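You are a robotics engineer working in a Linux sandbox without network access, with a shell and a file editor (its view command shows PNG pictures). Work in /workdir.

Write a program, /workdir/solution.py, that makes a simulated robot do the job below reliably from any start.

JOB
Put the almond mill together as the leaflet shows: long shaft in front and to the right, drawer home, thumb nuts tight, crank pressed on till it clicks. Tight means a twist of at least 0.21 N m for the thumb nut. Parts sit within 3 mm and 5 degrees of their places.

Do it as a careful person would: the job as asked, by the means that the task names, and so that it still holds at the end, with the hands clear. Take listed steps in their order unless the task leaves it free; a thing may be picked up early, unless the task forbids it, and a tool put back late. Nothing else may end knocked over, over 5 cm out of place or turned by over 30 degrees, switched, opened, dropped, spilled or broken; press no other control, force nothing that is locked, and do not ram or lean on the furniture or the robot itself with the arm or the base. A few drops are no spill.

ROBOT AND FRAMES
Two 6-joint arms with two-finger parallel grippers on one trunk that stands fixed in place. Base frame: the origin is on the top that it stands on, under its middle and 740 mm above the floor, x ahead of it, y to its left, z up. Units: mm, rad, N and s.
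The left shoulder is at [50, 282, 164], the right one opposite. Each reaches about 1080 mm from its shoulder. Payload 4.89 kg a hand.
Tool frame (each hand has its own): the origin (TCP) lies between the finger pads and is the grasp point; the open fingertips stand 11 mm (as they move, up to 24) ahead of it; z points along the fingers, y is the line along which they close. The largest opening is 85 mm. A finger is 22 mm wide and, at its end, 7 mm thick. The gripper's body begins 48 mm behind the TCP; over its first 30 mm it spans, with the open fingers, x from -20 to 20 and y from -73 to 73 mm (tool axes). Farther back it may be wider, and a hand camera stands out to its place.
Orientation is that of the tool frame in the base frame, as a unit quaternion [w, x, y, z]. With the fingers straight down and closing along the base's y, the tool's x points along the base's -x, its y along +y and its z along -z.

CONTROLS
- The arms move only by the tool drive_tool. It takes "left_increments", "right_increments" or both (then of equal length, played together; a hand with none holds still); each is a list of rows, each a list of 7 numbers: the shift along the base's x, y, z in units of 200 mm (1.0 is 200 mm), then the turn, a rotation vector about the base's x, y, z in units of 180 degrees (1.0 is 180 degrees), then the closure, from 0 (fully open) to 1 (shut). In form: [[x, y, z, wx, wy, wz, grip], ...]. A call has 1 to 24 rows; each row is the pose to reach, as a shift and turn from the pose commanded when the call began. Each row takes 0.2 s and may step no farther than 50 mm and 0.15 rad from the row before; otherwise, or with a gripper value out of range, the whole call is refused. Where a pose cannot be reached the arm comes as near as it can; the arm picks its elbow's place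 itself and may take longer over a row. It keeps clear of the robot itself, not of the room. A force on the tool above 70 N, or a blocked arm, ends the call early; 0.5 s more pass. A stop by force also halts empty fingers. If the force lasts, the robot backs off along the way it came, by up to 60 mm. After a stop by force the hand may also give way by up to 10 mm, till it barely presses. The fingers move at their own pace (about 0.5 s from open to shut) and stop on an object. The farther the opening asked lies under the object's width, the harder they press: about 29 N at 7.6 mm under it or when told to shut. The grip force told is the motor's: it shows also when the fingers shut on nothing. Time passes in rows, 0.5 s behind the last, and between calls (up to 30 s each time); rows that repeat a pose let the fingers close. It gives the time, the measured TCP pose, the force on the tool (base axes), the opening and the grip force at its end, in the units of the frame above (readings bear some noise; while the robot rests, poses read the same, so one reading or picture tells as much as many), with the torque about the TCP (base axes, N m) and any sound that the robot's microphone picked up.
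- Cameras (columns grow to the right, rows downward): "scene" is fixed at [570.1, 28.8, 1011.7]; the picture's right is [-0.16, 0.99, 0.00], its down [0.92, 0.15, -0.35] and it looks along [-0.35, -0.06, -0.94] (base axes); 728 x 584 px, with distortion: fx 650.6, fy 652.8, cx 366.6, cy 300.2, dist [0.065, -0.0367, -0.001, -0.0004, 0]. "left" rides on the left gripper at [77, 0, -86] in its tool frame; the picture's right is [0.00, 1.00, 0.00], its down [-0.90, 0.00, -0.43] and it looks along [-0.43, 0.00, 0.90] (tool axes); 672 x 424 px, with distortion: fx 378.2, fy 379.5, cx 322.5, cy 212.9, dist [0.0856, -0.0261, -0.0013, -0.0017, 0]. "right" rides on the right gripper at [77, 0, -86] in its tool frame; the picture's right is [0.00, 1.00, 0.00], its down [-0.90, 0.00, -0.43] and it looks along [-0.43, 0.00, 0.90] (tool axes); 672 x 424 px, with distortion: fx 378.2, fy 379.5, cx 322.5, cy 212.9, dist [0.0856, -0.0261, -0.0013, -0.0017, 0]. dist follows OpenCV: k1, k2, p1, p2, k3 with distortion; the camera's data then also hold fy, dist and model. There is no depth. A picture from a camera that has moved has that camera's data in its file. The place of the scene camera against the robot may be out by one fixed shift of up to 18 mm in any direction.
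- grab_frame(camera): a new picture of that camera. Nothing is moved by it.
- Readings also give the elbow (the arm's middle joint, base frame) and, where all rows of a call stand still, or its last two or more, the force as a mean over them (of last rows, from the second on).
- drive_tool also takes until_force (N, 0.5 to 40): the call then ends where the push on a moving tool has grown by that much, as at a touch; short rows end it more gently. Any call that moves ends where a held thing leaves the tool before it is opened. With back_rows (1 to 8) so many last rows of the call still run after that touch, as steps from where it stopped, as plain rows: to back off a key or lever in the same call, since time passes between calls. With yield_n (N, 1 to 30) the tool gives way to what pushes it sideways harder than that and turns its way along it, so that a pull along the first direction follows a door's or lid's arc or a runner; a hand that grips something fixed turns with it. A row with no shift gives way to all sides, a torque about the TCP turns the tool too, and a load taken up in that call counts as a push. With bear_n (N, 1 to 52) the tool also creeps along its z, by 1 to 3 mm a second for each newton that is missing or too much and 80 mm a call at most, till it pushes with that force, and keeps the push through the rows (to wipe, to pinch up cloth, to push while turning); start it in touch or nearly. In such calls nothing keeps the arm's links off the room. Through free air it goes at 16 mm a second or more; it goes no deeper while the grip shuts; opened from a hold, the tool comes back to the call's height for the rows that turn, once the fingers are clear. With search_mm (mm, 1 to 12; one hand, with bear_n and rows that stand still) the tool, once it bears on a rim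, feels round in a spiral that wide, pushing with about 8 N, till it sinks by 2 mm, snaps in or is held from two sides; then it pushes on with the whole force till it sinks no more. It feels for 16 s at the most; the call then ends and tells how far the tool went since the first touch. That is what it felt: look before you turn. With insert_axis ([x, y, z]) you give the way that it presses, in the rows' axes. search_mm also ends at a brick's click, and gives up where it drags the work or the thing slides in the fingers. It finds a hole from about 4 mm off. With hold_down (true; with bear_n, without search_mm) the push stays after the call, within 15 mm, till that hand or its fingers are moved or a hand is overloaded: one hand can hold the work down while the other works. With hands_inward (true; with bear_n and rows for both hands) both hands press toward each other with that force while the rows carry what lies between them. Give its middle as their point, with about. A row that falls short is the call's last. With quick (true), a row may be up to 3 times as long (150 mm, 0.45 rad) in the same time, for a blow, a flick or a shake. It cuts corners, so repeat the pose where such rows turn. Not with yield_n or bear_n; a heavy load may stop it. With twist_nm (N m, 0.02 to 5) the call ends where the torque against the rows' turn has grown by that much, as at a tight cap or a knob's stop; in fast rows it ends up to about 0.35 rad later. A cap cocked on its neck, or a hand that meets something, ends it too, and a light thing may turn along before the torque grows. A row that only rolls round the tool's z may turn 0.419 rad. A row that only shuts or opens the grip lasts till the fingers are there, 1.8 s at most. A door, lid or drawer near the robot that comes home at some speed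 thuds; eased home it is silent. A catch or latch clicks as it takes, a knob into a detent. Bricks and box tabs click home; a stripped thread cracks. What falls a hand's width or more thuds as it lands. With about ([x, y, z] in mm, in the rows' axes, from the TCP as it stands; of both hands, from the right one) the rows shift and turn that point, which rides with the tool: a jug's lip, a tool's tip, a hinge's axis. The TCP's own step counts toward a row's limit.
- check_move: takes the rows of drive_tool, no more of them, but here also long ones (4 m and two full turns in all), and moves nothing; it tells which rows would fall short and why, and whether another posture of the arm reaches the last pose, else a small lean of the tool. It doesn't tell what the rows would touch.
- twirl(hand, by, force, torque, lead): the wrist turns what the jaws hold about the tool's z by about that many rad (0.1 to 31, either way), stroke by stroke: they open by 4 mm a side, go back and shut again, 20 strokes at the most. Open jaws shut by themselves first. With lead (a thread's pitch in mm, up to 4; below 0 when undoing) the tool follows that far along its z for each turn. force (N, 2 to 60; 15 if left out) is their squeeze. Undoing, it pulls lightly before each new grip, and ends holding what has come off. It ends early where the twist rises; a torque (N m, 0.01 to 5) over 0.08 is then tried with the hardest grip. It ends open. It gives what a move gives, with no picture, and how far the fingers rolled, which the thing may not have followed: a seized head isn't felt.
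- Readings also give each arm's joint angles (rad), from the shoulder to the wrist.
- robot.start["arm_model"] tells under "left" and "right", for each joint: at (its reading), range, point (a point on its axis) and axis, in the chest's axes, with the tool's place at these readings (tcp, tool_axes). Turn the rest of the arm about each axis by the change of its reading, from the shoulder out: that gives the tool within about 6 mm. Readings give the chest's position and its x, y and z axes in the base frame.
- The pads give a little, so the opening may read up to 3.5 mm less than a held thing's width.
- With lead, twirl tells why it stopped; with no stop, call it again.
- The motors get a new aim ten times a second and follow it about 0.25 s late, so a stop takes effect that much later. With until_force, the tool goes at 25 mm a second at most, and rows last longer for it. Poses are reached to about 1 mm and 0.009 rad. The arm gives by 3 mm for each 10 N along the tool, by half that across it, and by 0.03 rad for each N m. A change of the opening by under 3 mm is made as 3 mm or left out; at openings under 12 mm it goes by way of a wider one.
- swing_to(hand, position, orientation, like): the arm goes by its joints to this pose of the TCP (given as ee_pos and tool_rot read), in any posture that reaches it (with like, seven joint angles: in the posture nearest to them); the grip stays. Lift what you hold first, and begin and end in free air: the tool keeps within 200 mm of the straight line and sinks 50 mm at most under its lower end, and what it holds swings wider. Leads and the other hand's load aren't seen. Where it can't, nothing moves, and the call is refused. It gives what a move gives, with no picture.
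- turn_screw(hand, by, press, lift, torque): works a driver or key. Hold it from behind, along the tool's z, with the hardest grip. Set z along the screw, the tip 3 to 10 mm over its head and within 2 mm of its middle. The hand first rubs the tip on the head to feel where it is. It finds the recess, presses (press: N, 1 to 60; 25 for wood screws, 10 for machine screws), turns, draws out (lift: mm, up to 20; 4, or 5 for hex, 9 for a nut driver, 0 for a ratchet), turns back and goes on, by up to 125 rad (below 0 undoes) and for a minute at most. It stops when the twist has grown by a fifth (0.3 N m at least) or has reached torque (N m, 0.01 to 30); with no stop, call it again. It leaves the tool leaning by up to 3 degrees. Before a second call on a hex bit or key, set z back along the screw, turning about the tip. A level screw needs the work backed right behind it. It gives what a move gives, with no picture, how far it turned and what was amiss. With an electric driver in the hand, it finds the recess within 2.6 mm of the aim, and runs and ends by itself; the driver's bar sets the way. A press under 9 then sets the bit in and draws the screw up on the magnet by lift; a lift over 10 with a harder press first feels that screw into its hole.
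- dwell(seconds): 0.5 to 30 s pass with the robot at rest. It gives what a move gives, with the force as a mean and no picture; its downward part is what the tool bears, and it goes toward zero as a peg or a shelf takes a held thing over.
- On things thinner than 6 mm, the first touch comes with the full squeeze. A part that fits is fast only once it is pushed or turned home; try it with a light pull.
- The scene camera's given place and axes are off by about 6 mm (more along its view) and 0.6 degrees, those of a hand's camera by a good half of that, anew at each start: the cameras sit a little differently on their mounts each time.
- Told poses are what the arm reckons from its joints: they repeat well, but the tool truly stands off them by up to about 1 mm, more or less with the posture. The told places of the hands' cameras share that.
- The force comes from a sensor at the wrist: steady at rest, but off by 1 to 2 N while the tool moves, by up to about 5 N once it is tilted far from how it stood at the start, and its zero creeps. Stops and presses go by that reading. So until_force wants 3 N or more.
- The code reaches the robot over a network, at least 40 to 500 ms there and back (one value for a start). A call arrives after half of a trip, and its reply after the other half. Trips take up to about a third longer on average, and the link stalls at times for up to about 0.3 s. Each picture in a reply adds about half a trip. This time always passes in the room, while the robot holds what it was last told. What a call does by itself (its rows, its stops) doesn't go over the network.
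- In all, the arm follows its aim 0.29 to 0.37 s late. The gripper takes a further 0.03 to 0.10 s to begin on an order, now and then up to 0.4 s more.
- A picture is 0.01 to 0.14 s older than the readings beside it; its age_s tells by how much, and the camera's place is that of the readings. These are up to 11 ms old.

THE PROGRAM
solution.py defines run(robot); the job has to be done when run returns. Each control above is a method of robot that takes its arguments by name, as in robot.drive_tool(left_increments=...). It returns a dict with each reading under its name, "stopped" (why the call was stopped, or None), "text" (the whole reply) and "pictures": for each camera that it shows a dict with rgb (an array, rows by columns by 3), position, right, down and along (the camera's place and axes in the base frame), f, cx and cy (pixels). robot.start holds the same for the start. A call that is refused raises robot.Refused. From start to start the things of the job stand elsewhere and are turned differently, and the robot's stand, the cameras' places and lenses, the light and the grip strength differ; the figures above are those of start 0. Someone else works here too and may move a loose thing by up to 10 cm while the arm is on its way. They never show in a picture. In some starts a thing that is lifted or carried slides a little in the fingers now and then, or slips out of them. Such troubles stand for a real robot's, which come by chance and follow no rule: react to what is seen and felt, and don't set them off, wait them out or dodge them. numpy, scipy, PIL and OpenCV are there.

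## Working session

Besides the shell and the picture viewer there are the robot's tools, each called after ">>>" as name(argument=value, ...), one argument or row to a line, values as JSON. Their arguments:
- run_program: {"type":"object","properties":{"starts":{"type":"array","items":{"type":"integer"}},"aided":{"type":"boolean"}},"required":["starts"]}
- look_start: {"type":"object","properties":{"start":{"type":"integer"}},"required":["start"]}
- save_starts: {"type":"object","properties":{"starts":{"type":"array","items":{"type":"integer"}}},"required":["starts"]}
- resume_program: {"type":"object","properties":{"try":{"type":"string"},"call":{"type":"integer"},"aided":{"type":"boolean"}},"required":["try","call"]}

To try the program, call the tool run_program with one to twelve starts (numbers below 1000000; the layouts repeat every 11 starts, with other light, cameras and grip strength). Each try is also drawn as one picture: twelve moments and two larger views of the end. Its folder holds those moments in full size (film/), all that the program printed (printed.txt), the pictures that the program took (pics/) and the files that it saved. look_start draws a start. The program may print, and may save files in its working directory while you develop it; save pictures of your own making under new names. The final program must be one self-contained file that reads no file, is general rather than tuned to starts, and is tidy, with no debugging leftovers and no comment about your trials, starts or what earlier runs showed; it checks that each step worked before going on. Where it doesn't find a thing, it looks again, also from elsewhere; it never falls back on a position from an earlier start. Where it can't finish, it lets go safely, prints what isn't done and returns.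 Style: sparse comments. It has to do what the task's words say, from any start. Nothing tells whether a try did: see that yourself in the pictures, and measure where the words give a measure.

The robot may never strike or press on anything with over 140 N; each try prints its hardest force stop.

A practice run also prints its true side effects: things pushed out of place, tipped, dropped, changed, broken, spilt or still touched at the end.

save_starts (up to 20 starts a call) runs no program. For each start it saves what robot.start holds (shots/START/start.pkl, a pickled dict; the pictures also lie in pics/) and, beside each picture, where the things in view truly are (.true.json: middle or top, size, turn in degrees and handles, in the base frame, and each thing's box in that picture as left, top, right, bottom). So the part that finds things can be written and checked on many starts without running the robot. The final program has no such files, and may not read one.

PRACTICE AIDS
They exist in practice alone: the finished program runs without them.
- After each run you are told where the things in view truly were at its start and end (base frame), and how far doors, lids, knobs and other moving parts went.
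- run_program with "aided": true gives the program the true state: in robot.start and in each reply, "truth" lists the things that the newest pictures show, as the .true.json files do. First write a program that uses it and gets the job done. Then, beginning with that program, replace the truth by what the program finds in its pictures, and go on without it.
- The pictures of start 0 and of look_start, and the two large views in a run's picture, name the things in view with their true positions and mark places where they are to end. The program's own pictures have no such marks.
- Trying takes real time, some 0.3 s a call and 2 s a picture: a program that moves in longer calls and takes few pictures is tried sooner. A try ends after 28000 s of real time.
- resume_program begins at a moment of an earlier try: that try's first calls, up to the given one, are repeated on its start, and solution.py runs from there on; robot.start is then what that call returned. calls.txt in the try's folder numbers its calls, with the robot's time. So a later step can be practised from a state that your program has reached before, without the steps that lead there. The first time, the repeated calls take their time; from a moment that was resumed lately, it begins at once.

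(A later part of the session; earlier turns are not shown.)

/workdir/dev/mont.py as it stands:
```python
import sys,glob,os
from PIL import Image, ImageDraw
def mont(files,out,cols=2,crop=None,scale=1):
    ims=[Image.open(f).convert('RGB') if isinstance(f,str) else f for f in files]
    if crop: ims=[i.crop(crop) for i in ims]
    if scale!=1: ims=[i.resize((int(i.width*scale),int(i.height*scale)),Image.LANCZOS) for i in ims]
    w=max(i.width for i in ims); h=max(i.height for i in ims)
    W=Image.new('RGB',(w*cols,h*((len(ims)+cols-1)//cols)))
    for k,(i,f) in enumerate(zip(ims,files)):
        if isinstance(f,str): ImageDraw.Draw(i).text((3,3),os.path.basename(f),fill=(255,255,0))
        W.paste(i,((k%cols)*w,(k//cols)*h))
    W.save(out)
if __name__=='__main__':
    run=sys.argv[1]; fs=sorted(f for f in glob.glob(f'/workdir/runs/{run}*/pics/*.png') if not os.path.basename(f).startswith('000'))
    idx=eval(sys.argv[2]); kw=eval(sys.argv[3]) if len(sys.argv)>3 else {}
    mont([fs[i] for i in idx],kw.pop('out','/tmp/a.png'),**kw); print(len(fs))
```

```bash
cd /workdir && cat src/c_arm.py src/f_plan.py
```

```text
# ---------------------------------------------------------------- the arms

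INWARD = {'left': -1, 'right': 1}
JOINT_LOW = np.array([-2.96, -1.65, 0.04, -1.15, -2.96, -3.05])
JOINT_HIGH = np.array([2.96, 1.95, 2.86, 4.76, 2.96, 3.05])
UPPER_ARM, FOREARM, SIDE_STEP, WRIST, HAND = 425.0, 392.0, 134.0, 100.0, 242.0
OPEN = 85.0
DOWN = turn(PI * Y)
CAMERA = frame((77, 0, -86), Y, (-0.903, 0, -0.43), (-0.43, 0, 0.903))


def shoulder(hand):
    return np.array([60.0, -420.0 * INWARD[hand], 164.0])


def links(hand, joints):
    """For rows of six joint angles: the arm's links as (from, to, radius), and the tool poses."""
    s, q = INWARD[hand], np.atleast_2d(joints)[:, :, None]
    ahead = np.cos(q[:, 0]) * X + s * np.sin(q[:, 0]) * Y
    side = s * np.cross(Z, ahead)
    base = shoulder(hand) + 0 * ahead
    elbow = base + UPPER_ARM * (np.sin(q[:, 1]) * ahead + np.cos(q[:, 1]) * Z)
    fore = q[:, 1] + q[:, 2]
    wrist1 = elbow + FOREARM * (np.sin(fore) * ahead + np.cos(fore) * Z) + 7 * side
    wrist2 = wrist1 + (SIDE_STEP - 7) * side
    pitch = fore - q[:, 3]
    neck = np.cos(pitch) * ahead - np.sin(pitch) * Z
    wrist3 = wrist2 + WRIST * neck
    z = np.cos(q[:, 4]) * side - np.sin(q[:, 4]) * (np.sin(pitch) * ahead + np.cos(pitch) * Z)
    x = -np.cos(q[:, 5]) * neck - s * np.sin(q[:, 5]) * np.cross(z, neck)
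    tools = np.tile(np.eye(4), (len(q), 1, 1))
    tools[:, :3] = np.stack([x, np.cross(z, x), z, wrist3 + HAND * z], -1)
    return [(base - 164 * Z, base - 140 * Z, 76), (base - 140 * Z, base + 20 * Z, 64), (base, base + 152 * side, 62),
            (base + 138 * side, elbow + 138 * side, 46), (elbow, elbow + 152 * side, 62), (elbow + 7 * side, wrist1, 42),
            (wrist1 - 20 * side, wrist2, 43), (wrist2 - 20 * neck, wrist3, 43), (wrist3 - 20 * z, wrist3 + 135 * z, 42)], tools


def tool_at(hand, joints):
    return links(hand, joints)[1][0]


def arm_shape(hand, joints):
    rods = []
    for k, (a, b, radius) in enumerate(links(hand, joints)[0]):
        end = 0.8 * radius * unit(b[0] - a[0])
        rods.append(Rod('robot', a[0] - end * (k > 1), b[0] + end * (0 < k < 8), radius - 1))
    return Shape(rods)


def reach(hand, tool):
    """The joint angles for a tool pose, elbow up and wrist unflipped; None if out of range."""
    s, z = INWARD[hand], tool[:3, 2]
    w = tool[:3, 3] - HAND * z - shoulder(hand)
    square = w[0] ** 2 + w[1] ** 2 - SIDE_STEP ** 2
    if square < 50 ** 2:
        return None
    out = np.sqrt(square)
    pan = (np.arctan2(w[1], w[0]) - np.arctan2(s * SIDE_STEP, out) + PI) % (2 * PI) - PI
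    c, n = np.cos(pan), np.sin(pan)
    bend = np.arccos(np.clip(s * (c * z[1] - n * z[0]), -1, 1))
    pitch = np.arctan2(-c * z[0] - n * z[1], -z[2])
    neck = np.array([c * np.cos(pitch), n * np.cos(pitch), -np.sin(pitch)])
    u, v = out - WRIST * np.cos(pitch), w[2] + WRIST * np.sin(pitch)
    cosine = (u * u + v * v - UPPER_ARM ** 2 - FOREARM ** 2) / (2 * UPPER_ARM * FOREARM)
    if abs(cosine) > 1:
        return None
    elbow = np.arccos(cosine)
    lift = np.arctan2(u, v) - np.arctan2(FOREARM * np.sin(elbow), UPPER_ARM + FOREARM * cosine)
    roll = s * np.arctan2(tool[:3, 1] @ neck, -tool[:3, 0] @ neck)
    q = np.array([s * pan, lift, elbow, (lift + elbow - pitch - JOINT_LOW[3]) % (2 * PI) + JOINT_LOW[3], bend, roll])
    return q if within_range(q) else None


def within_range(q):
    return np.all(q > JOINT_LOW + 0.03) and np.all(q < JOINT_HIGH - 0.03) and 0.3 < q[4] < PI - 0.3


def fingertip(width):
    """How far the fingertips stand ahead of the TCP; they advance as they close."""
    return 11.3 + 0.94 * (np.sqrt(57.15 ** 2 - (width / 2 - 5) ** 2) - 43.1)


def pads(width):
    tip = fingertip(width)
    face = ((11, tip - 37.3), (11, tip - 3.2), (8, tip))
    return [Hull('robot', [(k * x, s * (width / 2 + y), z) for k in (-1, 1) for x, z in face for y in (0, 6.4)]) for s in (-1, 1)]


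OPEN_PADS = Shape(pads(OPEN + 0.8), step=2)


class Gripper:
    """The fingers, their linkage and the camera at one opening, in the tool frame."""
    made = {}

    def __init__(self, width):
        tip, half = fingertip(width), width / 2
        solids = pads(width)
        for s in (-1, 1):
            def profile(*points):
                return [(s * (half + y), tip + z) for y, z in points]
            knuckle = (s * (62 + 0.08 * width), -62 - 0.3 * width)
            solids += [slab('robot', (-7.6, 7.6), profile((6, -7), (11, -7), (12.8, -12), (12.8, -37), (1, -37))),
                       slab('robot', (-7.6, 7.6), profile((1, -37), (14, -37), (26, -47), (1, -52))),
                       slab('robot', (-13.5, 13.5), profile((22, -45), (28, -46), (32, -52)) + [knuckle, (s * 30, -90)]),
                       slab('robot', (-19.5, 19.5), profile((2, -41), (13, -41), (15, -48)) + [(s * 19, -82), (s * 6, -82)])]
        self.fingers = Shape(solids)
        self.whole = Shape(solids + [
            Rod('robot', -142 * Z, -68 * Z, 38), box('robot', (-20, 20), (-38, 38), (-70, -52)),
            box('robot', (-62, -30), (-22, 22), (-150, -112)), Rod('robot', (35, 0, -140), (80, 0, -100), 8),
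            Hull('robot', apply(CAMERA, np.array(list(product((-14, 14), (-14, 14), (-27, 2))), float)))])
        self.points = self.whole.skin(10)

    @classmethod
    def at(cls, width):
        key = int(round(min(max(width, 0), OPEN)))
        if key not in cls.made:
            cls.made[key] = cls(float(key))
        return cls.made[key]


def link_distance(link, points):
    a, b, radius = link
    d = (b - a)[:, None]
    share = np.clip(((points - a[:, None]) * d).sum(-1) / (d * d).sum(-1), 0, 1)
    return norm(points - a[:, None] - share[..., None] * d, axis=-1) - radius


def link_balls(arm):
    points, radii = [], []
    for a, b, radius in arm:
        n = int(norm(b[0] - a[0]) / radius) + 2
        points.append(a[:, None] + np.linspace(0, 1, n)[:, None] * (b - a)[:, None])
        radii += [radius] * n
    return np.concatenate(points, 1), np.array(radii)


# ---------------------------------------------------------------- grasps and seats

THREAD, NUT_WIDTH, DRAWER_GAP = 7.0, 27.6, 19.5
BACK_OFF, LIFT, SPREAD, AMPLE, SCANT, SNUG = 60.0, 20.0, 14.0, 5.0, 1.0, 2.4
PICK_LEAN, LAY_LEAN, SEAT_LEAN = np.radians((76, 50, 91))
PARKS = ((330, 310, 330), (430, 400, 400), (350, 490, 440), (380, 180, 600))


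def backed(tool):
    return [tool @ shift(-d * Z) for d in np.linspace(0, BACK_OFF, 4)]


def lean(tool):
    return np.arccos(np.clip(-tool[2, 2], -1, 1))


def tipping(pose):
    return PI - lean(pose)


class Grasp:
    """A pinch about a point of a part, from above but tilted about the closing line; the tips go depth past the point."""

    def __init__(self, point, closing, tilt, width, depth, cost=0.0):
        z = apply(turn(tilt * closing), -Z)
        self.tool = frame(point + (depth - fingertip(width)) * z, np.cross(closing, z), closing, z)
        self.width, self.cost, self.seats = width, cost, []


class Step:
    """How a part goes in. In the mill's frame: its home, the seats at which it is let go, and its hover
    offset from them. There each finger opens by play, and can hope for no more room than ample.
    Spare grasps only serve to move it on the table. It may spin about its axis, if it has one."""

    def __init__(self, home, seats, hover, grasps, play, ample=AMPLE, spare=(), base='mill', axis=None, skew=0.07, near=6.0):
        self.home, self.seats, self.hover, self.grasps, self.near = home, seats, hover, grasps, near
        self.play, self.ample, self.spare, self.base, self.axis, self.skew = play, ample, list(spare), base, axis, skew
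        for grasp in grasps:
            grasp.seats = sorted((s for s in seats if lean(s @ grasp.tool) < SEAT_LEAN), key=lambda s: lean(s @ grasp.tool))

    def takes(self, pose, slack=0.0):
        """Whether a pose in the mill's frame is home, give or take some slack."""
        if self.axis is None:
            angle = min(gap(pose, seat)[1] for seat in self.seats)
        else:
            angle = min(norm((pose - seat)[:3, :3] @ self.axis) for seat in self.seats)
        return gap(pose, self.home)[0] < SNUG + slack and angle < self.skew


def tilts(most=180, step=10):
    return np.radians(np.arange(-most, min(most + 1, 180), step))


def both(axis):
    return axis, -axis


def drawer_step():
    ends = [Grasp(np.array([x, y, 41.4]), c, t, 3.4, 14, abs(x) / 20) for x in (0, -15, 15) for y in (50.1, -50.1)
            for c in both(Y) for t in tilts(15, 5)]
    walls = [Grasp(point + 41.4 * Z, c, t, 3.4, 14) for point in (-39 * X, 39 * X, 50.1 * Y)
             for c in both(unit(point)) for t in tilts(45, 15)]
    return Step(shift((0, 0.4, FLOOR)), [shift((0, -DRAWER_GAP, FLOOR))], 130 * Z, ends, 4.5, 2.5, walls)


def roller_step(y, ends):
    home = shift((0, y, SHAFT_Z))
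    return Step(home, [home @ yaw @ turn(t * X) for yaw in yaws(ends) for t in tilts(step=20)], 48 * Z,
                [Grasp(0 * X, c, t, 49.8, -9) for c in both(X) for t in tilts()], 3, 2.2, axis=X)


def hopper_step():
    home = shift(WALL_TOP * Z)
    walls = [Grasp(s * 43.5 * Y + 49 * Z, c, t, 3, 4) for s in (-1, 1) for c in both(Y) for t in tilts(30, 15)]
    return Step(home, [home @ yaw for yaw in yaws(2)], 34 * Z,
                [Grasp(49 * Z, c, t, 56.2, 8) for c in both(X) for t in tilts(60)], 7, spare=walls)


def nut_grasp(closing, tilt=0.0):
    return Grasp((12.5 if abs(tilt) < 2 else 8.5) * Z, closing, tilt, NUT_WIDTH, 3)


def nut_step(x):
    home = shift((x, 0, WALL_TOP + PLATE))
    return Step(home, [shift(THREAD * Z) @ home @ yaw for yaw in yaws(12)], 25 * Z,
                [nut_grasp(yaw[:3, 0], t) for yaw in yaws(24) for t in tilts(step=15)], 5, axis=Z, skew=0.2, near=3)


def crank_step():
    """Held by the faces of its arm, so that the push does not rest on friction."""
    home = shift((90.3, -SLOT_Y, SHAFT_Z))
    arm = [Grasp(np.array([18.1, y, 0]), c, t, 5, 4.5 * np.cos(t) ** 2, (y - 23) / 2)
           for y in (23, 26, 30) for c in both(X) for t in tilts()]
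    ends = [Grasp(np.array([x, y, 0]), c, t, width, 3, 1)
            for x, y, width in ((1, 0, 18), (42, 60.3, 16.6)) for c in both(Y) for t in tilts()]
    return Step(home, [home @ turn(t * X) for t in tilts(step=15)], 28 * X, arm, 4, 4, ends, 'long roller', X)


def lid_step():
    home = shift((WALL_TOP + HOPPER_HEIGHT - 6) * Z)
    knob = [Grasp(27 * Z, yaw[:3, 0], t, 18.4, 6) for yaw in yaws(24) for t in tilts(60, 15)]
    board = [Grasp(np.array([0, y, 9]), c, t, 60.4, 3) for y in (-33, 33) for c in both(X) for t in tilts()]
    return Step(home, [home @ yaw for yaw in yaws(2)], 22 * Z, knob, 7, spare=board, base='hopper', near=3)


STEPS = {'drawer': drawer_step(), 'long roller': roller_step(-SLOT_Y, 1), 'short roller': roller_step(SLOT_Y, 2),
         'hopper': hopper_step(), 'first nut': nut_step(-STUD_X), 'second nut': nut_step(STUD_X),
         'crank': crank_step(), 'lid': lid_step()}


class Crew:
    """A working hand, with the other one parked."""

    def __init__(self, hand, idle, park, things):
        self.hand, self.idle, self.park, self.cost = hand, idle, idle.parked(park), 1.5 * (park != PARKS[0])
        self.space = Space(hand.side, things, reach(idle.side, self.park))

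    def strain(self, pose):
        return self.cost + norm(pose[:2, 3] - shoulder(self.hand.side)[:2]) / 200


def all_crews(hands, things):
    return [Crew(hand, idle, park, things) for park in PARKS for hand, idle in (hands, hands[::-1])]


class Move:
    """A part's way from where it lies to a seat in the mill's frame, or else to a spot on the table."""

    def __init__(self, cost=np.inf, room=0.0, crew=None, grasp=None, seat=None, spot=None):
        self.cost, self.room, self.crew, self.grasp, self.seat, self.spot = cost, room, crew, grasp, seat, spot


class Planner:
    """Chooses the hand, the grasp and the way for one part."""

    def __init__(self, name, poses, hands, tried):
        self.name, self.kind, self.step, self.mill = name, KINDS[name], STEPS[name], poses['mill']
        self.things = [(KINDS[other].shape, pose) for other, pose in poses.items() if other != name]
        self.crews, self.tried, self.known, self.hard = all_crews(hands, self.things), tried, {}, set()

    def once(self, question, pose, *details):
        """The answer to a question about a pose, worked out only once."""
        key = question, (pose.round(2) + 0.0).tobytes(), details
            self.known[key] = question(pose, *details)

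    def room_for_fingers(self, pose, grasp):
        points = apply(pose @ grasp.tool, carried(grasp.width + SPREAD))
        return nearness(points, self.things + POST + [(self.kind.shape, pose)], np.minimum(points[:, 2] - ROOM[0, 2], AMPLE)).min()

    def room_to_pick(self, pose, crew, grasp):
        tool, room = pose @ grasp.tool, self.once(self.room_for_fingers, pose, grasp)
        if room > SCANT:
            room = crew.space.room(backed(tool), carried(grasp.width + SPREAD), [(self.kind.shape, pose)])
        if room > SCANT:
            room = min(room, crew.space.room([tool, shift(LIFT * Z) @ tool], carried(grasp.width)))
        return min(room, AMPLE)

    def room_to_seat(self, tool, crew, width):
        points, placed = carried(width + 2 * self.step.play), self.mill @ tool
        room = crew.space.room([placed], points)
        if room > SCANT:
            way = [self.mill @ shift(share * self.step.hover) @ tool for share in np.linspace(0, 1, 6)]
            room = crew.space.room(way + backed(placed), points)
        return room

    def seating(self, crew, grasp, limit):
        """The best seat for a grasp among those that cost less than a limit, and its cost."""
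        best = None
        for seat in grasp.seats:
            cost = 2 * lean(seat @ grasp.tool)
            room = self.once(self.room_to_seat, seat @ grasp.tool, crew, grasp.width) if cost < limit else 0
            cost += 3 * max(self.step.ample - room, 0)
            if room > SCANT and cost < limit:
                best, limit = seat, cost
        return best, limit

    def ranked(self, pose, crews, grasps):
        """Pairs of crew and grasp, the cheapest first; grasps like those that were tried here before cost more."""
        tried = [(hand, tool) for hand, at, tool in self.tried if gap(at, pose)[0] < 10]
        tools = [(grasp, pose @ grasp.tool) for grasp in grasps if lean(pose @ grasp.tool) < PICK_LEAN]
        pairs = [(grasp.cost + 2 * lean(tool) + crew.strain(pose) +
                  6 * sum(hand is crew.hand and gap(tool, other)[1] < 0.6 for hand, other in tried), crew, grasp)
                 for crew in crews for grasp, tool in tools]
        return sorted(pairs, key=lambda p: p[0])

    def direct(self, pose, crew_count=None):
        best = Move()
        for cost, crew, grasp in self.ranked(pose, self.crews[:crew_count], [g for g in self.step.grasps if g.seats]):
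            if cost > best.cost - 1:
                break
            room = self.room_to_pick(pose, crew, grasp)
            cost += 2 * (AMPLE - room)
            seat, extra = self.seating(crew, grasp, best.cost - cost) if room > SCANT else (None, 0)
            if seat is not None:
                best = Move(cost + extra, room, crew, grasp, seat)
        return best

    def places(self, pose, hand):
        """Open parts of the table between the robot and the farthest part, those near a hand and a pose first."""
        farthest = max(at[0, 3] for shape, at in self.things if shape.radius < 200)
        grid = np.array(list(product(np.arange(20, farthest + 1, 15), np.arange(-330, 331, 15), [10])))
        room = nearness(grid, self.things + POST, np.min([norm((grid - shoulder(s))[:, :2], axis=1) for s in INWARD], axis=0) - 140)
        far = norm(grid - pose[:3, 3], axis=1) + norm(grid - shoulder(hand.side), axis=1)
        chosen = []
        for k in np.argsort(far / 8 - np.minimum(room, 90)):
            if room[k] > 30 and all(norm(grid[k] - c) > 45 for c in chosen):
                chosen.append(grid[k] * (1, 1, 0))
        return chosen[:12]

    def is_free(self, spot):
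        return nearness(apply(spot, self.kind.points), self.things + POST, 12).min() > 10

    def spots(self, rest, tool, places):
        """Free poses on the table for a part held at some tool pose, tipped from a rest as far as the hand needs it."""
        way = turn(unit(np.cross((rest @ tool)[:3, 2], -Z)) * max(lean(rest @ tool) - LAY_LEAN, 0)) @ rest
        way = shift(-np.r_[apply(way, self.kind.shape.middle)[:2], self.kind.shape.lowest(way)]) @ way
        spots = (shift(place) @ yaw @ way for place in places for yaw in yaws(8))
        return (spot for spot in spots if self.once(self.is_free, spot))

    def landing(self, pose, crew, grasp, room, choosy):
        """Another spot for a part; if choosy, one from which it goes in or where it lies much more upright."""
        for rest in (np.eye(4), pose)[:1 + (tipping(pose) > 0.3)]:
            tipped = lean(rest @ grasp.tool) > LAY_LEAN + 0.01
            for spot in self.spots(rest, grasp.tool, self.once(self.places, pose, crew.hand)):
                if tipped and tipping(spot) > tipping(pose) - 1.5:
                    break
                key = spot.round(1).tobytes()
                if (key in self.hard if choosy else gap(spot, pose)[0] < 60) or self.room_to_pick(spot, crew, grasp) < room:
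                    continue
                if tipped or not choosy or self.direct(spot, 2).room > AMPLE / 2:
                    return spot
                self.hard.add(key)
        return None

    def detour(self, pose, least, choosy):
        """A move with more than the least room, to a better spot on the table."""
        best = Move()
        for cost, crew, grasp in self.ranked(pose, self.crews, self.step.grasps + self.step.spare):
            if cost > best.cost - 1:
                break
            room = self.room_to_pick(pose, crew, grasp)
            cost += 2 * (AMPLE - room)
            if room > least and cost < best.cost:
                spot = self.landing(pose, crew, grasp, min(room, AMPLE / 2), choosy)
                best = best if spot is None else Move(cost, room, crew, grasp, spot=spot)
        return best

    def plan(self, pose):
        direct = self.direct(pose)
        move = self.detour(pose, direct.room + SCANT, True) if direct.room < 2 else direct
        move = move if move.crew else direct if direct.crew else self.detour(pose, SCANT, False)
        if not move.crew:
            raise NoWay(f'no hand has room to take the {self.name}')
        return move
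```

```bash
cd /workdir && cat src/b_parts.py src/g_look.py; cat dev/shots.py dev/harness.py dev/replay.py
```

```text
# ---------------------------------------------------------------- the things

FLOOR, WALL_TOP, SLOT_Y, SHAFT_Z, STUD_X, STUD_TOP = 8.0, 124.7, 23.0, 98.1, 68.0, 146.0
PLATE, HOPPER_HEIGHT, NUT_HEIGHT, SHAFT_END = 3.0, 56.0, 16.6, 103.6


def mill_shape():
    solids = [box('red', (-60, 60), (-96.8, 59.8), (0, FLOOR)), box('red', (-43.1, 43.1), (52.2, 56), (FLOOR, 68.8))]
    for s in (-1, 1):
        wall = (s * 43.1, s * 54.9)
        middle = [(k * y, z) for k in (-1, 1) for y, z in ((17.9, 94.1), (17.9, 123.2), (16.4, WALL_TOP))]
        solids += [box('red', wall, (-55.7, 55.7), (FLOOR, 94.1)), slab('red', wall, middle),
                   box('red', (s * 54.9, s * 80.9), (-11.9, 11.9), (114, WALL_TOP)),
                   Rod('steel', (s * STUD_X, 0, WALL_TOP), (s * STUD_X, 0, STUD_TOP), 3.05, (0,))]
        for k, tab in ((-1, -80.2), (1, 42.6)):
            horn = ((28, 94.1), (55.7, 94.1), (40.1, WALL_TOP), (29.5, WALL_TOP), (28, 123.2))
            solids += [slab('red', wall, [(k * y, z) for y, z in horn]),
                       box('red', (s * 60, s * 82.1), (tab - 11.8, tab + 11.8), (0, 3.7)),
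                       Rod('steel', (s * 72.1, tab, 3.7), (s * 72.1, tab, 7.1), 4.9, (1,))]
    return Shape(solids, step=5)


def drawer_shape():
    solids = [box('wood', (-37.2, 37.2), (-48.4, 48.4), (0, 4.5)),
              Rod('brass', (0, -52, 24), (0, -60, 24), 4.3, ()), Rod('brass', (0, -60, 24), (0, -72, 24), 8.3, ())]
    for s in (-1, 1):
        solids += [box('wood', (-40.8, 40.8), (s * 48.4, s * 51.8), (0, 41.4)),
                   box('wood', (s * 37.2, s * 40.8), (-48.4, 48.4), (0, 41.4))]
    return Shape(solids)


def roller_shape(end):
    return Shape([Rod('stone', -24.9 * X, 24.9 * X, 22),
                  Rod('steel', -41.7 * X, -24.9 * X, 7, (0,)), Rod('steel', 24.9 * X, 41.7 * X, 7, (1,)),
                  Rod('steel', -57.8 * X, -41.7 * X, 3.8, (0,)), Rod('steel', 41.7 * X, end * X, 3.8, (1,))], step=3)


def hopper_shape():
    funnel = [(i * x, j * y, z) for i in (-1, 1) for j in (-1, 1) for x, y, z in ((16.5, 16.5, PLATE), (28.1, 45.1, 41.8))]
    solids = [box('steel', (-81.1, 81.1), (-30.1, 30.1), (0, PLATE)), Hull('steel', funnel)]
    for s in (-1, 1):
        solids += [box('steel', (s * 25, s * 28.1), (-45.1, 45.1), (41.8, 55.8)),
                   box('steel', (-25, 25), (s * 42, s * 45.1), (41.8, 55.8))]
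    return Shape(solids, [((s * STUD_X, 0, PLATE), Z, 3.8) for s in (-1, 1)])


def nut_shape():
    return Shape([Rod('brass', 6.3 * Z, NUT_HEIGHT * Z, 13.6), Rod('brass', 0 * Z, 6.3 * Z, 6.8, (0,))],
                 [(height * Z, Z, 3.05) for height in (0, NUT_HEIGHT)], step=3)


def crank_shape():
    """Origin at the socket's mouth, the arm along y."""
    return Shape([Rod('steel', 0 * X, 21.2 * X, 9), box('steel', (15.6, 20.6), (0, 66.6), (-6.5, 6.5)),
                  Rod('black', (26, 60.3, 0), (59, 60.3, 0), 8.3, (1,))], [(0 * X, X, 4.6)], step=3)


def lid_shape():
    return Shape([box('wood', (-30.2, 30.2), (-47.2, 47.2), (6, 11.6)), box('wood', (-24, 24), (-41, 41), (0, 6)),
                  Rod('brass', 11.6 * Z, 18 * Z, 5.2, ()), Rod('brass', 18 * Z, 34 * Z, 9.2, ())])


class Rest:
    """A way in which a shape lies on the table, tipped about its x; it looks the same after a turn by period."""

    def __init__(self, shape, period=2 * PI, tip=0.0, clear=0.0):
        self.pose, self.period = shift((clear - shape.lowest(turn(tip * X))) * Z) @ turn(tip * X), period
        self.faces, self.around = shape.plan(self.pose, 48)


class Kind:
    """A sort of thing: its shape, and its rests with the usual one first."""

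    def __init__(self, shape, *rests):
        self.shape, self.points = shape, shape.skin(15)
        self.rests = [Rest(shape, *rest) for rest in rests or [()]]


def leaflet_kind():
    """Only its foot stands out: higher up the wall behind has the same colour."""
    kind = Kind(Shape([slab('paper', (-210, 210), ((-96, 0), (96, 0), (52, 265)))], step=12))
    row = np.linspace(-198, 198, 17)
    inside = [(x, -88) for x in row] + list(product((-198, 198), range(-88, -50, 8)))
    outside = [(x, -108) for x in row] + list(product((-226, 226), range(-96, -58, 8)))
    kind.rests[0].faces = {'paper': np.array([(x, y, 1.8 * (y + 96)) for x, y in inside])}
    kind.rests[0].around = np.array([(x, y, 0.0) for x, y in outside])
    return kind


NUT = Kind(nut_shape(), (0,), (0, PI), (2 * PI, 0.73), (2 * PI, PI / 2))
KINDS = {
    'mill': Kind(mill_shape()),
    'drawer': Kind(drawer_shape()),
    'long roller': Kind(roller_shape(SHAFT_END)),
    'short roller': Kind(roller_shape(57.8), (PI, 0, 8), (PI,)),
    'roller rest': Kind(Shape([box('wood', (-45, 45), (-80, 80), (0, 7.5))], step=5), (PI,)),
    'hopper': Kind(hopper_shape(), (PI,)),
    'lid': Kind(lid_shape(), (PI,)),
    'crank': Kind(crank_shape(), (), (2 * PI, PI)),
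    'first nut': NUT,
    'second nut': NUT,
    'leaflet': leaflet_kind(),
}
POST = [(Shape([Rod('robot', 0 * Z, 52 * Z, 51), Rod('robot', 52 * Z, 86 * Z, 45),
                box('robot', (-120, 71), (-29, 29), (86, 104))]), np.eye(4)),
        (Shape([Rod('robot', (-2, 0, 100), (-155, 0, 780), 18)]), np.eye(4)),
        (Shape([box('robot', (-190, -60), (-50, 50), (780, 920))]), np.eye(4))]
LONG_END = Shape([Rod('steel', 64 * X, SHAFT_END * X, 3.8, (1,))], step=3)


# ---------------------------------------------------------------- looking for things

SURVEYS = ((((330, 190, 410), (170, 60, 0)), ((300, 200, 410), (240, 220, 0))),
           (((360, 130, 450), (100, 0, 0)), ((230, 230, 450), (300, 0, 0))))
SWEEP = list(product((60, 230, 400), (-300, -110, 110, 300), [20]))
SURE, PLAIN = 0.4, 0.72


class Scout(Cell):
    """Finds the things with the hands' cameras."""

    def park(self, hand, pose=None):
        pose = hand.parked(PARKS[0]) if pose is None else pose
        if gap(hand.tool, pose)[0] > 20:
            try:
                self.travel(hand, pose)
            except NoWay:
                self.travel(self.other(hand), self.other(hand).parked(PARKS[1]))
                self.travel(hand, pose)

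    def vantages(self, hand, target, distance, leans, slant):
        """Tool poses in free air from which the hand's camera sees the target, the nearest first."""
        space, found = self.space(hand), []
        screens = POST + self.other(hand).body()
        mill = [(KINDS['mill'].shape, self.poses['mill'])]
        screens += mill if nearness(target[None], mill, 20)[0] > 15 else []
        for tilt, bearing in product(np.radians(leans), yaws(12)):
            eye = target + distance * apply(bearing @ turn(tilt * Y), Z)
            for roll in yaws(8):
                tool = aim(eye, target, apply(bearing @ roll, X)) @ inv(CAMERA)
                joints = reach(hand.side, tool) if lean(tool) < slant else None
                if joints is None or space.clearance(joints, carried(hand.width))[0] < MARGIN + 4:
                    continue
                if not any(shape.hides(apply(inv(pose), eye), apply(inv(pose), target[None]), -12)[0]
                           for shape, pose in screens + [(arm_shape(hand.side, joints), np.eye(4))]):
                    found.append((norm((joints - hand.joints) * LEVERS), tool))
        return [tool for _, tool in sorted(found, key=lambda f: f[0])]

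    def tour(self, hand, target, count, distance=270, leans=(10, 30, 50), slant=PI / 3):
        """Pictures of a target from unlike sides."""
        self.park(self.other(hand))
        tools, visited = self.vantages(hand, target, distance, leans, slant), []
        for _ in range(min(len(tools), count + 3)):
            tools.sort(key=lambda tool: -min([gap(tool, v)[1] for v in visited] + [1.6]))
            try:
                self.travel(hand, tools.pop(0))
            except Failed:
                continue
            visited.append(hand.tool)
            yield self.view(hand)
            if len(visited) == count:
                return

    def nearest_first(self, point):
        return sorted(self.hands, key=lambda hand: norm(point - shoulder(hand.side)))

    def looks(self, target, count):
        """Ever more pictures of a target, from one hand and then from the other."""
        views = []
        for hand in self.nearest_first(target):
            for view in self.tour(hand, target, count):
                views.append(view)
                yield views

    def pictures(self, target, distance):
        tours = (self.tour(hand, target, 3, distance) for hand in self.nearest_first(target))
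        return list(islice(chain.from_iterable(tours), 3))

    def find_mill(self):
        shots = []
        for survey in SURVEYS:
            for eye, target in survey:
                for hand in self.hands:
                    self.travel(hand, aim(hand.mirrored(eye), hand.mirrored(target), -X) @ inv(CAMERA))
                shots += [(hand, self.view(hand)) for hand in self.hands]
            mill, support = search_mill([view for _, view in shots])
            log('mill', mill[:3, 3], support)
            if support > 0.25:
                self.poses['mill'] = mill
                return shots
        raise Failed('the mill was not found')

    def survey(self):
        shots = self.find_mill()
        views, mill = [view for _, view in shots], self.poses['mill']
        leaflet = search_leaflet(mill, views + [self.view()])
        if leaflet is None:
            self.unseen = [(Shape([box('unseen', (-330, 330), (150, 400), (0, 270))]), mill)]
        else:
            self.poses['leaflet'], self.unseen = leaflet, []
        for hand in self.hands:
            own = [view for h, view in shots if h is hand]
            own += self.tour(hand, apply(mill, 70 * Z), 3, 250, (15, 25), 0.3)
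            hand.mount, self.poses['mill'] = calibrate(own, hand.tool, self.poses['mill'])
            log('mount', hand.side, hand.mount[:3, 3], 'mill', self.poses['mill'][:3, 3])
            for view in own:
                view.camera = view.told @ hand.mount
        names = ('drawer', 'short roller', 'long roller', 'hopper', 'lid', 'roller rest', 'crank', 'first nut', 'second nut')
        for name in names:
            kind = KINDS[name.replace('long', 'short')]
            pose, support = search(kind.shape, kind.rests[0], views, self.things(), AREA)
            log('search', name, None if pose is None else (pose[:3, 3], round(np.degrees(rotvec(pose)[2]))), round(support, 2))
            if support > SURE:
                self.poses[name] = pose
        for name in names:
            if name in STEPS and name not in self.poses:
                self.find(name)
        self.tell_rollers()

    def spot(self, name, target, guesses, distance):
        """Takes pictures of a place and searches them for a part, however it lies."""
        kind, views = KINDS[name.replace('long', 'short')], self.pictures(target, distance)
        area = [(c - 0.6 * distance, c + 0.6 * distance) for c in target[:2]]
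        pose, support = search_fallen(kind, views, self.things(name), area, guesses) if len(views) > 1 else (None, 0)
        log('spot', name, target, len(views), None if pose is None else (apply(pose, kind.shape.middle), round(np.degrees(tipping(pose))), round(kind.shape.lowest(pose), 1)), round(support, 2))
        return pose, support

    def find(self, name):
        """Looks for a part below where it was last, then all over the table; in doubt, again from nearer."""
        shape, last = KINDS[name].shape, [self.poses[name]] if name in self.poses else []
        targets = [np.array(place, float) for place in SWEEP] + [apply(self.poses['mill'], 140 * Z)]
        for pose in last:
            drop = apply(pose, shape.middle) - np.outer(np.arange(0, 1000, 5), Z)
            below = drop[np.argmax(above(drop, self.things(name)) < 22)]
            targets = [below] + sorted(targets, key=lambda target: norm((target - below)[:2]))
        for target in targets:
            pose, support = self.spot(name, target, last, 270)
            if support > SURE / 2 and (support < PLAIN or norm(pose[:3, 3] - target) > 80):
                pose, support = self.spot(name, apply(pose, shape.middle), [pose], min(160 + 2 * shape.radius, 270))
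            if support > SURE + 0.05:
                self.poses[name] = pose
                return
        raise Lost(f'the {name} was not found')

    def tell_rollers(self):
        """Makes sure which of the loose rollers has the long shaft, and at which end."""
        names, shape = ('long roller', 'short roller'), KINDS['short roller'].shape
        rollers, others, support = [self.poses[name] for name in names], self.things(*names), np.zeros(4)
        for views in self.looks(np.mean([roller[:3, 3] for roller in rollers], 0), 3):
            rollers = [fit(shape, roller, views, others, (3, 3, 1, 1e-4, 1e-4, 0.03), slack=SLACK)[0] for roller in rollers]
            ends = [roller @ yaw for roller in rollers for yaw in yaws(2)]
            support = np.array([long_shaft(end, views, others + [(shape, roller) for roller in rollers]) for end in ends])
            log('long ends', np.round(support, 2))
            if support.max() > max(SURE, 1.8 * np.sort(support)[-2]):
                break
        if support.max() < max(0.25, 1.2 * np.sort(support)[-2]):
            raise Failed('the long shaft could not be told')
        self.poses['long roller'], self.poses['short roller'] = ends[support.argmax()], rollers[1 - support.argmax() // 2]


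import sys; sys.path.insert(0,'/workdir/dev')
from harness import *
from PIL import Image, ImageDraw
from mont import mont
def shots(run): return {s[3]:s for s in pickle.load(open(__import__('glob').glob(f'/workdir/runs/{run}*/log.pkl')[0],'rb'))}
def lab(s):
    im=Image.fromarray(s[1]['rgb']); ImageDraw.Draw(im).text((3,3),f'{s[3]} {s[0]}',fill=(255,255,0)); return im
if __name__=='__main__':
    ims=[]
    for a in sys.argv[2:]:
        run,ks=a.split(':'); sh=shots(run); ims+=[lab(sh[min(sh,key=lambda n:abs(n-int(k)))]) for k in ks.split(',')]
    mont(ims,'/tmp/a.png',**eval(sys.argv[1]))
import sys,pickle,os; sys.path.insert(0,'/workdir/dev')
import numpy as np
np.set_printoptions(precision=2,suppress=True,linewidth=170,legacy='1.25')
import prog
from prog import *
class Spy:
    """counts calls, keeps pictures"""
    def __init__(s,robot,n=0): s.r=robot; s.n=n; s.start=robot.start; s.Refused=robot.Refused; s.last=robot.start; s.shots=[]; s.keys=set(robot.start)|{'stopped','text','pictures','fingers rolled','strokes'}
    def __getattr__(s,k):
        f=getattr(s.r,k)
        def g(**a):
            s.n+=1; r=f(**a)
            if k=='grab_frame': s.shots.append((a['camera'],r['pictures'][a['camera']],{k:v for k,v in s.last.items() if k!='pictures'},s.n))
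            elif 'left_ee_pos' in r: s.last=r
            if r.get('stopped') and 'as much as was asked' not in r['stopped']: prog.log(f'  [{s.n}] {k} stopped:',r['stopped'])
            extra={x:r[x] for x in r if x not in s.keys and 'mean' not in x and 'allow' not in x and 'stopped in row' not in x}
            if extra and k!='grab_frame': prog.log(f'  [{s.n}] extra',extra)
            return r
        return g
LOG=[]
def quiet(job):
    def log(*w):
        if not w: return
        t=f'{job.robot.n:4d} '+' '.join(str(x) for x in w); LOG.append(t); open('log.txt','a').write(t+'\n')
    prog.log=log
def save(job,tag):
    pickle.dump(dict(n=job.robot.n,extra={k:v for k,v in job.__dict__.items() if k in('poses','unseen','done','bench','origin','seated')},hands=[h.__dict__ for h in job.hands]),open(f'state_{tag}.pkl','wb')); prog.log('== state',tag,'call',job.robot.n,'t',job.robot.last.get('time_s'))
def load(robot,run,tag):
    import glob
    d=pickle.load(open(glob.glob(f'/workdir/runs/{run}*/state_{tag}.pkl')[0],'rb'))
    job=Job(Spy(robot,d['n'])); job.__dict__.update(d['extra'])
    for h,x in zip(job.hands,d['hands']): h.__dict__.update(x)
    job.note(robot.start); return job
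def finish(job): pickle.dump(job.robot.shots,open('log.pkl','wb'))

def steps(job,names):
    quiet(job)
    try:
        for name in names:
            job.install(name); save(job,name.replace(' ','_'))
    finally: finish(job)
def start_no():
    return int(os.getcwd().split('start')[-1].split('_')[0])

def full(robot,drop=(),late=False,run=None):
    import traceback
    spy=Spy(robot); box=[]
    init=Job.__init__; inst=Job.install; surv=Job.survey
    def i(self,r): init(self,r); box.append(self); quiet(self)
    def ins(self,name): inst(self,name); save(self,name.replace(' ','_'))
    def sv(self): surv(self); save(self,'survey')
    Job.__init__,Job.install,Job.survey=i,ins,sv
    def pr(*a): print(*a); prog.log('PRINT',*a)
    prog.print=pr
    rng=np.random.default_rng(start_no()); todo=list(drop); drv=Job.drive
    def drive(self,hand,poses,**o):
        if hand.part in todo and sys._getframe(1).f_code.co_name=='travel' and sys._getframe(2).f_code.co_name=='seat':
            todo.remove(hand.part); k=max(2,int(len(poses)*(rng.uniform(.75,1) if late else rng.uniform(.1,1))))
            prog.log('INJECT',hand.part,k,len(poses)); name=hand.part
            drv(self,hand,poses[:k-1]); hand.part=None; hand.closure=max(0,1-(hand.width+25)/85); drv(self,hand,[poses[k-1]]*3)
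            hand.part=name; hand.closure=1.0; return drv(self,hand,[hand.tool])
        return drv(self,hand,poses,**o)
    Job.drive=drive
    try: (run or prog.run)(spy)
    finally: finish(box[0])
import sys; sys.path.insert(0,'/workdir/dev')
from shots import *
def state(run,tag,n):
    import glob
    d=pickle.load(open(glob.glob(f'/workdir/runs/{run}*/state_{tag}.pkl')[0],'rb')); sh=shots(run)
    class R: pass
    r=R(); r.start=sh[n][2]; job=Job(r); job.__dict__.update(d['extra'])
    for h,x in zip(job.hands,d['hands']): h.mount=x['mount']
    return job,sh
def view_of(job,s):
    job.note(s[2]); hand=next((h for h in job.hands if h.side==s[0]),None)
    return View(s[1],POST+[p for h in job.hands for p in h.body(h is hand)],hand.mount if hand else np.eye(4))
def nearest(job,hand,q,pts,but=()):
    arm,T=links(hand.side,q); out=[]; named=[(n,KINDS[n].shape,p) for n,p in job.poses.items() if n not in but]+[(f'post{i}',*p) for i,p in enumerate(POST)]+[('kerb',*k) for k in KERBS]
    for k,l in enumerate(arm[3:],3):
        b,r=link_balls([l]); out+=[((s.distance(apply(inv(p),b[0]))-r).min(),f'link{k}',n) for n,s,p in named]
    P=apply(T[0],pts)
    for n,s,p in named:
        D=s.distance(apply(inv(p),P)); out.append((D.min(),f'tool{pts[D.argmin()].round()}',n))
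    w,wr=link_balls(arm[6:])
    out+=[(link_distance(l,P[None]).min()-22,'tool',f'own{k}') for k,l in enumerate(arm[:6])]+[((link_distance(l,w)-wr).min()-33,'wrist',f'own{k}') for k,l in enumerate(arm[:3])]
    return [(round(float(d),1),a,b) for d,a,b in sorted(out)[:3]]
```

```bash
cd /workdir && ls runs | tail -20; ls runs/034*; cat runs/034*/log.txt | tail -40; cat dev/probe*.py | tail -60
```

```text
028_start1
028_start3
028_start6
028_start9
029_start33
030_start1
031_start1
032_start1
033_start34
033_start35
033_start36
033_start37
033_start38
033_start39
033_start40
033_start41
033_start42
033_start43
033_start44
034_start42
calls.txt
film
film.png
log.pkl
log.txt
pics
printed.txt
solution.py
 390 glance lid 19.7 [-0.96 -1.06  0.64] 0.3 0.66
    obs['idleG']=lambda p:G.whole.distance(apply(inv(it[0]),p))
    mine={k:(apply(T,v),0) for k,v in groups.items()}
    for k in range(3,9):
        a,b,r=arm[k]; mine[f'L{k}']=(a+np.linspace(0,1,30)[:,None]*(b-a),r)
    out={}
    for m,(p,r) in mine.items():
        for o,f in obs.items():
            if m[0]=='L' and o.startswith('own') and (int(o[3:])>2 or int(m[1:])<6): continue
            out[m,o]=float((f(p)-r).min())
    return out
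def events():
    for side,A,B,text,idle in P:
        m=re.search(r'\(row (\d+): ([^;]*); short by ([\d.]+) mm',text)
        if not m: yield side,B,None,idle,A; continue
        if m[1]!='12': yield side,None,'early '+m[2],idle,A; continue
        d=unit(B[:3,3]-A[:3,3]); yield side,shift(-float(m[3])*d)@B,m[2],idle,A
if __name__=='__main__':
    print(collections.Counter(e[2] for e in events()))
    res=collections.defaultdict(list); rec=[]
    for side,T,why,idle,A in events():
        if T is None: continue
        t=table(side,T,idle)
        if t is None: continue
        rec.append((side,T,why,t))
        if why and 'meet' in why:
            k=min(t,key=t.get); res[k].append(t[k])
    pickle.dump(rec,open('/tmp/rec.pkl','wb'))
    for k,v in sorted(res.items()): print(k,len(v),np.percentile(v,[0,10,50,90,100]).round(0))
import sys; sys.path.insert(0,'/workdir/dev')
from probe import *
rec=pickle.load(open('/tmp/rec.pkl','rb'))
for side,T,why,t in rec:
    if not(why and 'meet' in why): continue
    k=min(t,key=t.get)
    if k[1] in('own2','own1','own0') and k[0] in groups:
        q=reach(side,T); arm,_=links(side,q); a,b,r=arm[int(k[1][3])]
        p=apply(T,groups[k[0]]); d=link_distance(arm[int(k[1][3])],p[None])[0]; i=d.argmin()
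        s=unit(arm[2][1][0]-arm[2][0][0]); ah=INWARD[side]*np.cross(s,Z); w=p[i]-shoulder(side)
        print(k[1],k[0],round(t[k]),groups[k[0]][i].round(),np.array([w@ah,w@s,w[2]]).round())
import sys; sys.path.insert(0,'/workdir/dev')
from probe import *
from scipy.optimize import least_squares
rec=pickle.load(open('/tmp/rec.pkl','rb'))
ev=[];ok=[]
for side,T,why,t in rec:
    k=min(t,key=t.get)
    if k[1] in('own2','own1','own0') and k[0] in groups:
        q=reach(side,T); arm,_=links(side,q)
        s=unit(arm[2][1][0]-arm[2][0][0]); ah=INWARD[side]*np.cross(s,Z); M=np.c_[ah,s,Z]
        P_={g:(apply(T,v)-shoulder(side))@M for g,v in groups.items()}
        up=unit(arm[3][1][0]-arm[3][0][0])@M
        (ev if why and 'meet' in why else ok).append((P_,up,k,t[k],why))
print(len(ev),len(ok))
res=collections.defaultdict(list)
for P_,up,k,d,why in ev:
    c={'hub':np.array([0,138,0.]),'sh':np.array([0,0,0.]),'low':np.array([0,0,-82.]),'base':np.array([0,0,-164.])}
    t={(g,n):norm(p-v,axis=1).min() for g,p in P_.items() for n,v in c.items()}
    m=min(t,key=t.get); res[m].append(t[m])
for k,v in sorted(res.items()): print(k,len(v),np.percentile(v,[0,10,50,90,100]).round(0))
print([ (k,round(d)) for _,_,k,d,why in ok if d<30 and why is None])
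```

```bash
cd /workdir && OMP_NUM_THREADS=1 python3 dev/shots.py "dict(cols=2,scale=1.0)" 034_start42:386,390,393,395
```

```text
(no output)
```

View /tmp/a.png

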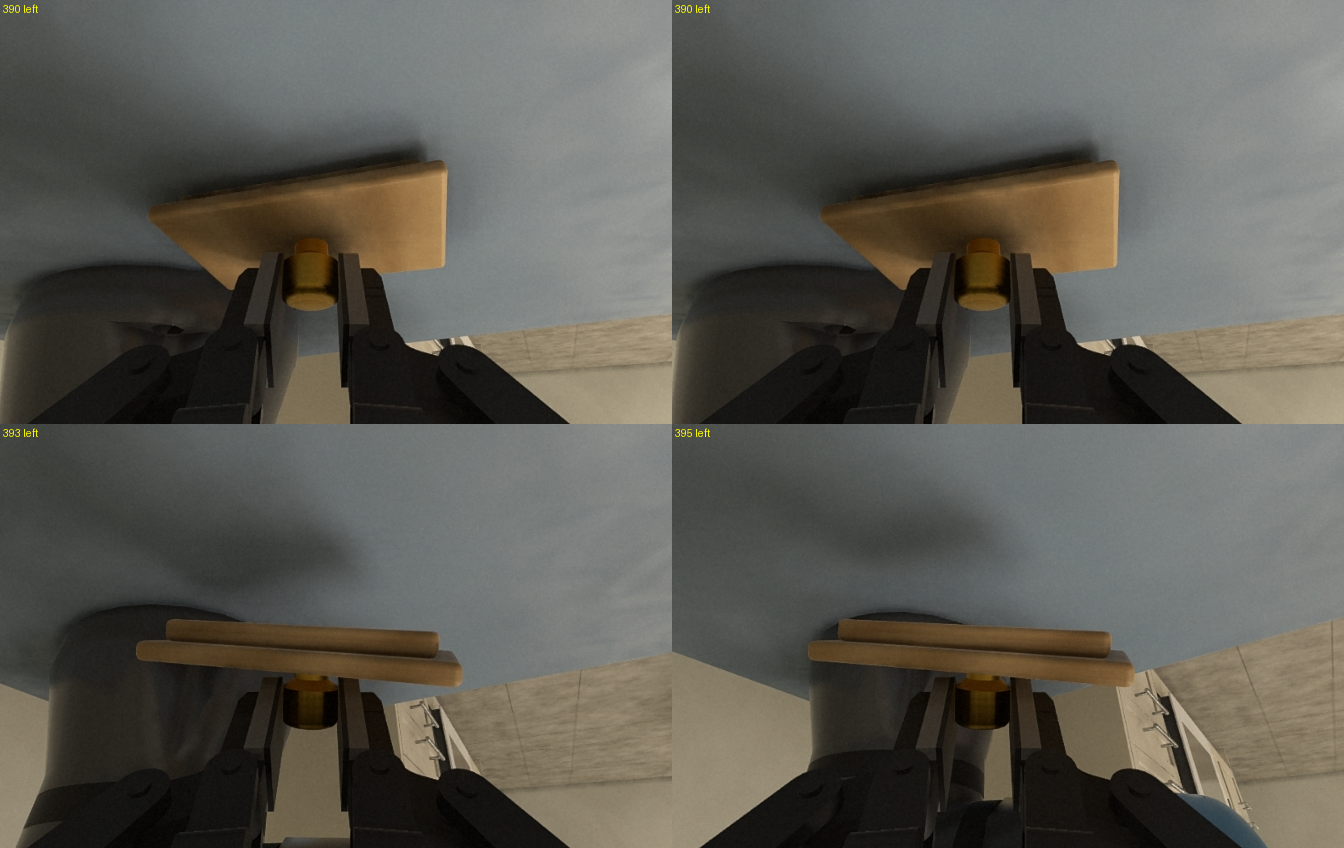

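```bash
cd /workdir && sed -n 380,410p runs/034_start42/calls.txt | cut -c1-260; cat runs/034_start42/solution.py | tail -30; grep -n "lid" runs/033_start42/log.txt
```

```text
380 708.3 s drive_tool
381 731.9 s drive_tool
382 737.4 s drive_tool
383 739.3 s drive_tool
384 740.5 s drive_tool
385 740.6 s grab_frame
386 741.6 s drive_tool
387 745.6 s drive_tool
388 746.9 s drive_tool
389 747.0 s grab_frame
390 747.2 s grab_frame
391 748.7 s drive_tool
392 751.2 s drive_tool
393 751.3 s grab_frame
394 752.5 s drive_tool
395 752.5 s grab_frame
396 753.7 s drive_tool
397 753.8 s grab_frame
398 755.0 s drive_tool
399 755.1 s grab_frame
400 756.3 s drive_tool
401 756.4 s grab_frame
402 757.6 s drive_tool
403 757.7 s grab_frame
404 758.9 s drive_tool
405 759.0 s grab_frame
406 760.0 s drive_tool
407 760.1 s grab_frame
import sys; sys.path.insert(0,'/workdir/dev')
from harness import *
from replay import nearest
def run(robot):
    job=load(robot,'033_start42','crank'); job.robot.n=389; quiet(job); h=job.hands[0]; h.closure=1.0
    pose,s=job.glance(h,'lid',(4,4,.4,1e-4,1e-4,.1),(14,9,5,3,2,2))
    h.part,h.hold,h.span,h.support='lid',inv(h.tool)@pose,h.width,s
    job.line(h,shift(20*Z)@h.tool,8); st=STEPS['lid']
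    import pickle
    sh=pickle.load(open('/workdir/runs/033_start42/log.pkl','rb')); r=[x for x in sh if x[3]==392][0][2]
    g=Hand('left'); g.read(r)
    way=job.way_to(h,g.tool); pts=carried(h.width,'lid',h.hold)
    for k in range(0,len(way),2):
        job.drive(h,way[k:k+2]); job.view(h)
        print(k,h.tool[:3,3],h.force,h.width,nearest(job,h,h.joints,apply(h.hold,KINDS['lid'].points),('lid',))[:2])
    finish(job)
8:  24 search lid (array([123.99, 293.6 ,  -0.  ]), -12) 0.7
162: 379 plan lid left [ 330. -310.  330.] room 5.0 lean 30 30
163: 385 glance lid 32.9 [-0.35 -0.91  0.69] 0.2 0.72
164: 389 glance lid 19.7 [-0.42 -0.31  0.11] 0.4 0.74
166: 392 PRINT Trying again: the lid does not sit right in the fingers.
167: 403 spot lid [155.   210.    18.68] 3 (array([161.01, 212.07,  17.  ]), 0, 0.0) 0.82
168: 403 plan lid left [ 330. -310.  330.] room 5.0 lean 15 15
169: 406 glance lid 34.1 [0.05 0.71 0.14] 0.0 0.69
170: 410 glance lid 19.7 [1.38 0.44 0.36] 0.0 0.58
182: 422 seat lid short -1.5 [ 0.89 -0.56 -1.49] [-0.5 -0.1  2.2]
183: 425 check lid [ 0.52  0.12 -0.49] [0.16 0.85 0.24] 0.77
184: 425 == state lid call 425 t 879.0
```

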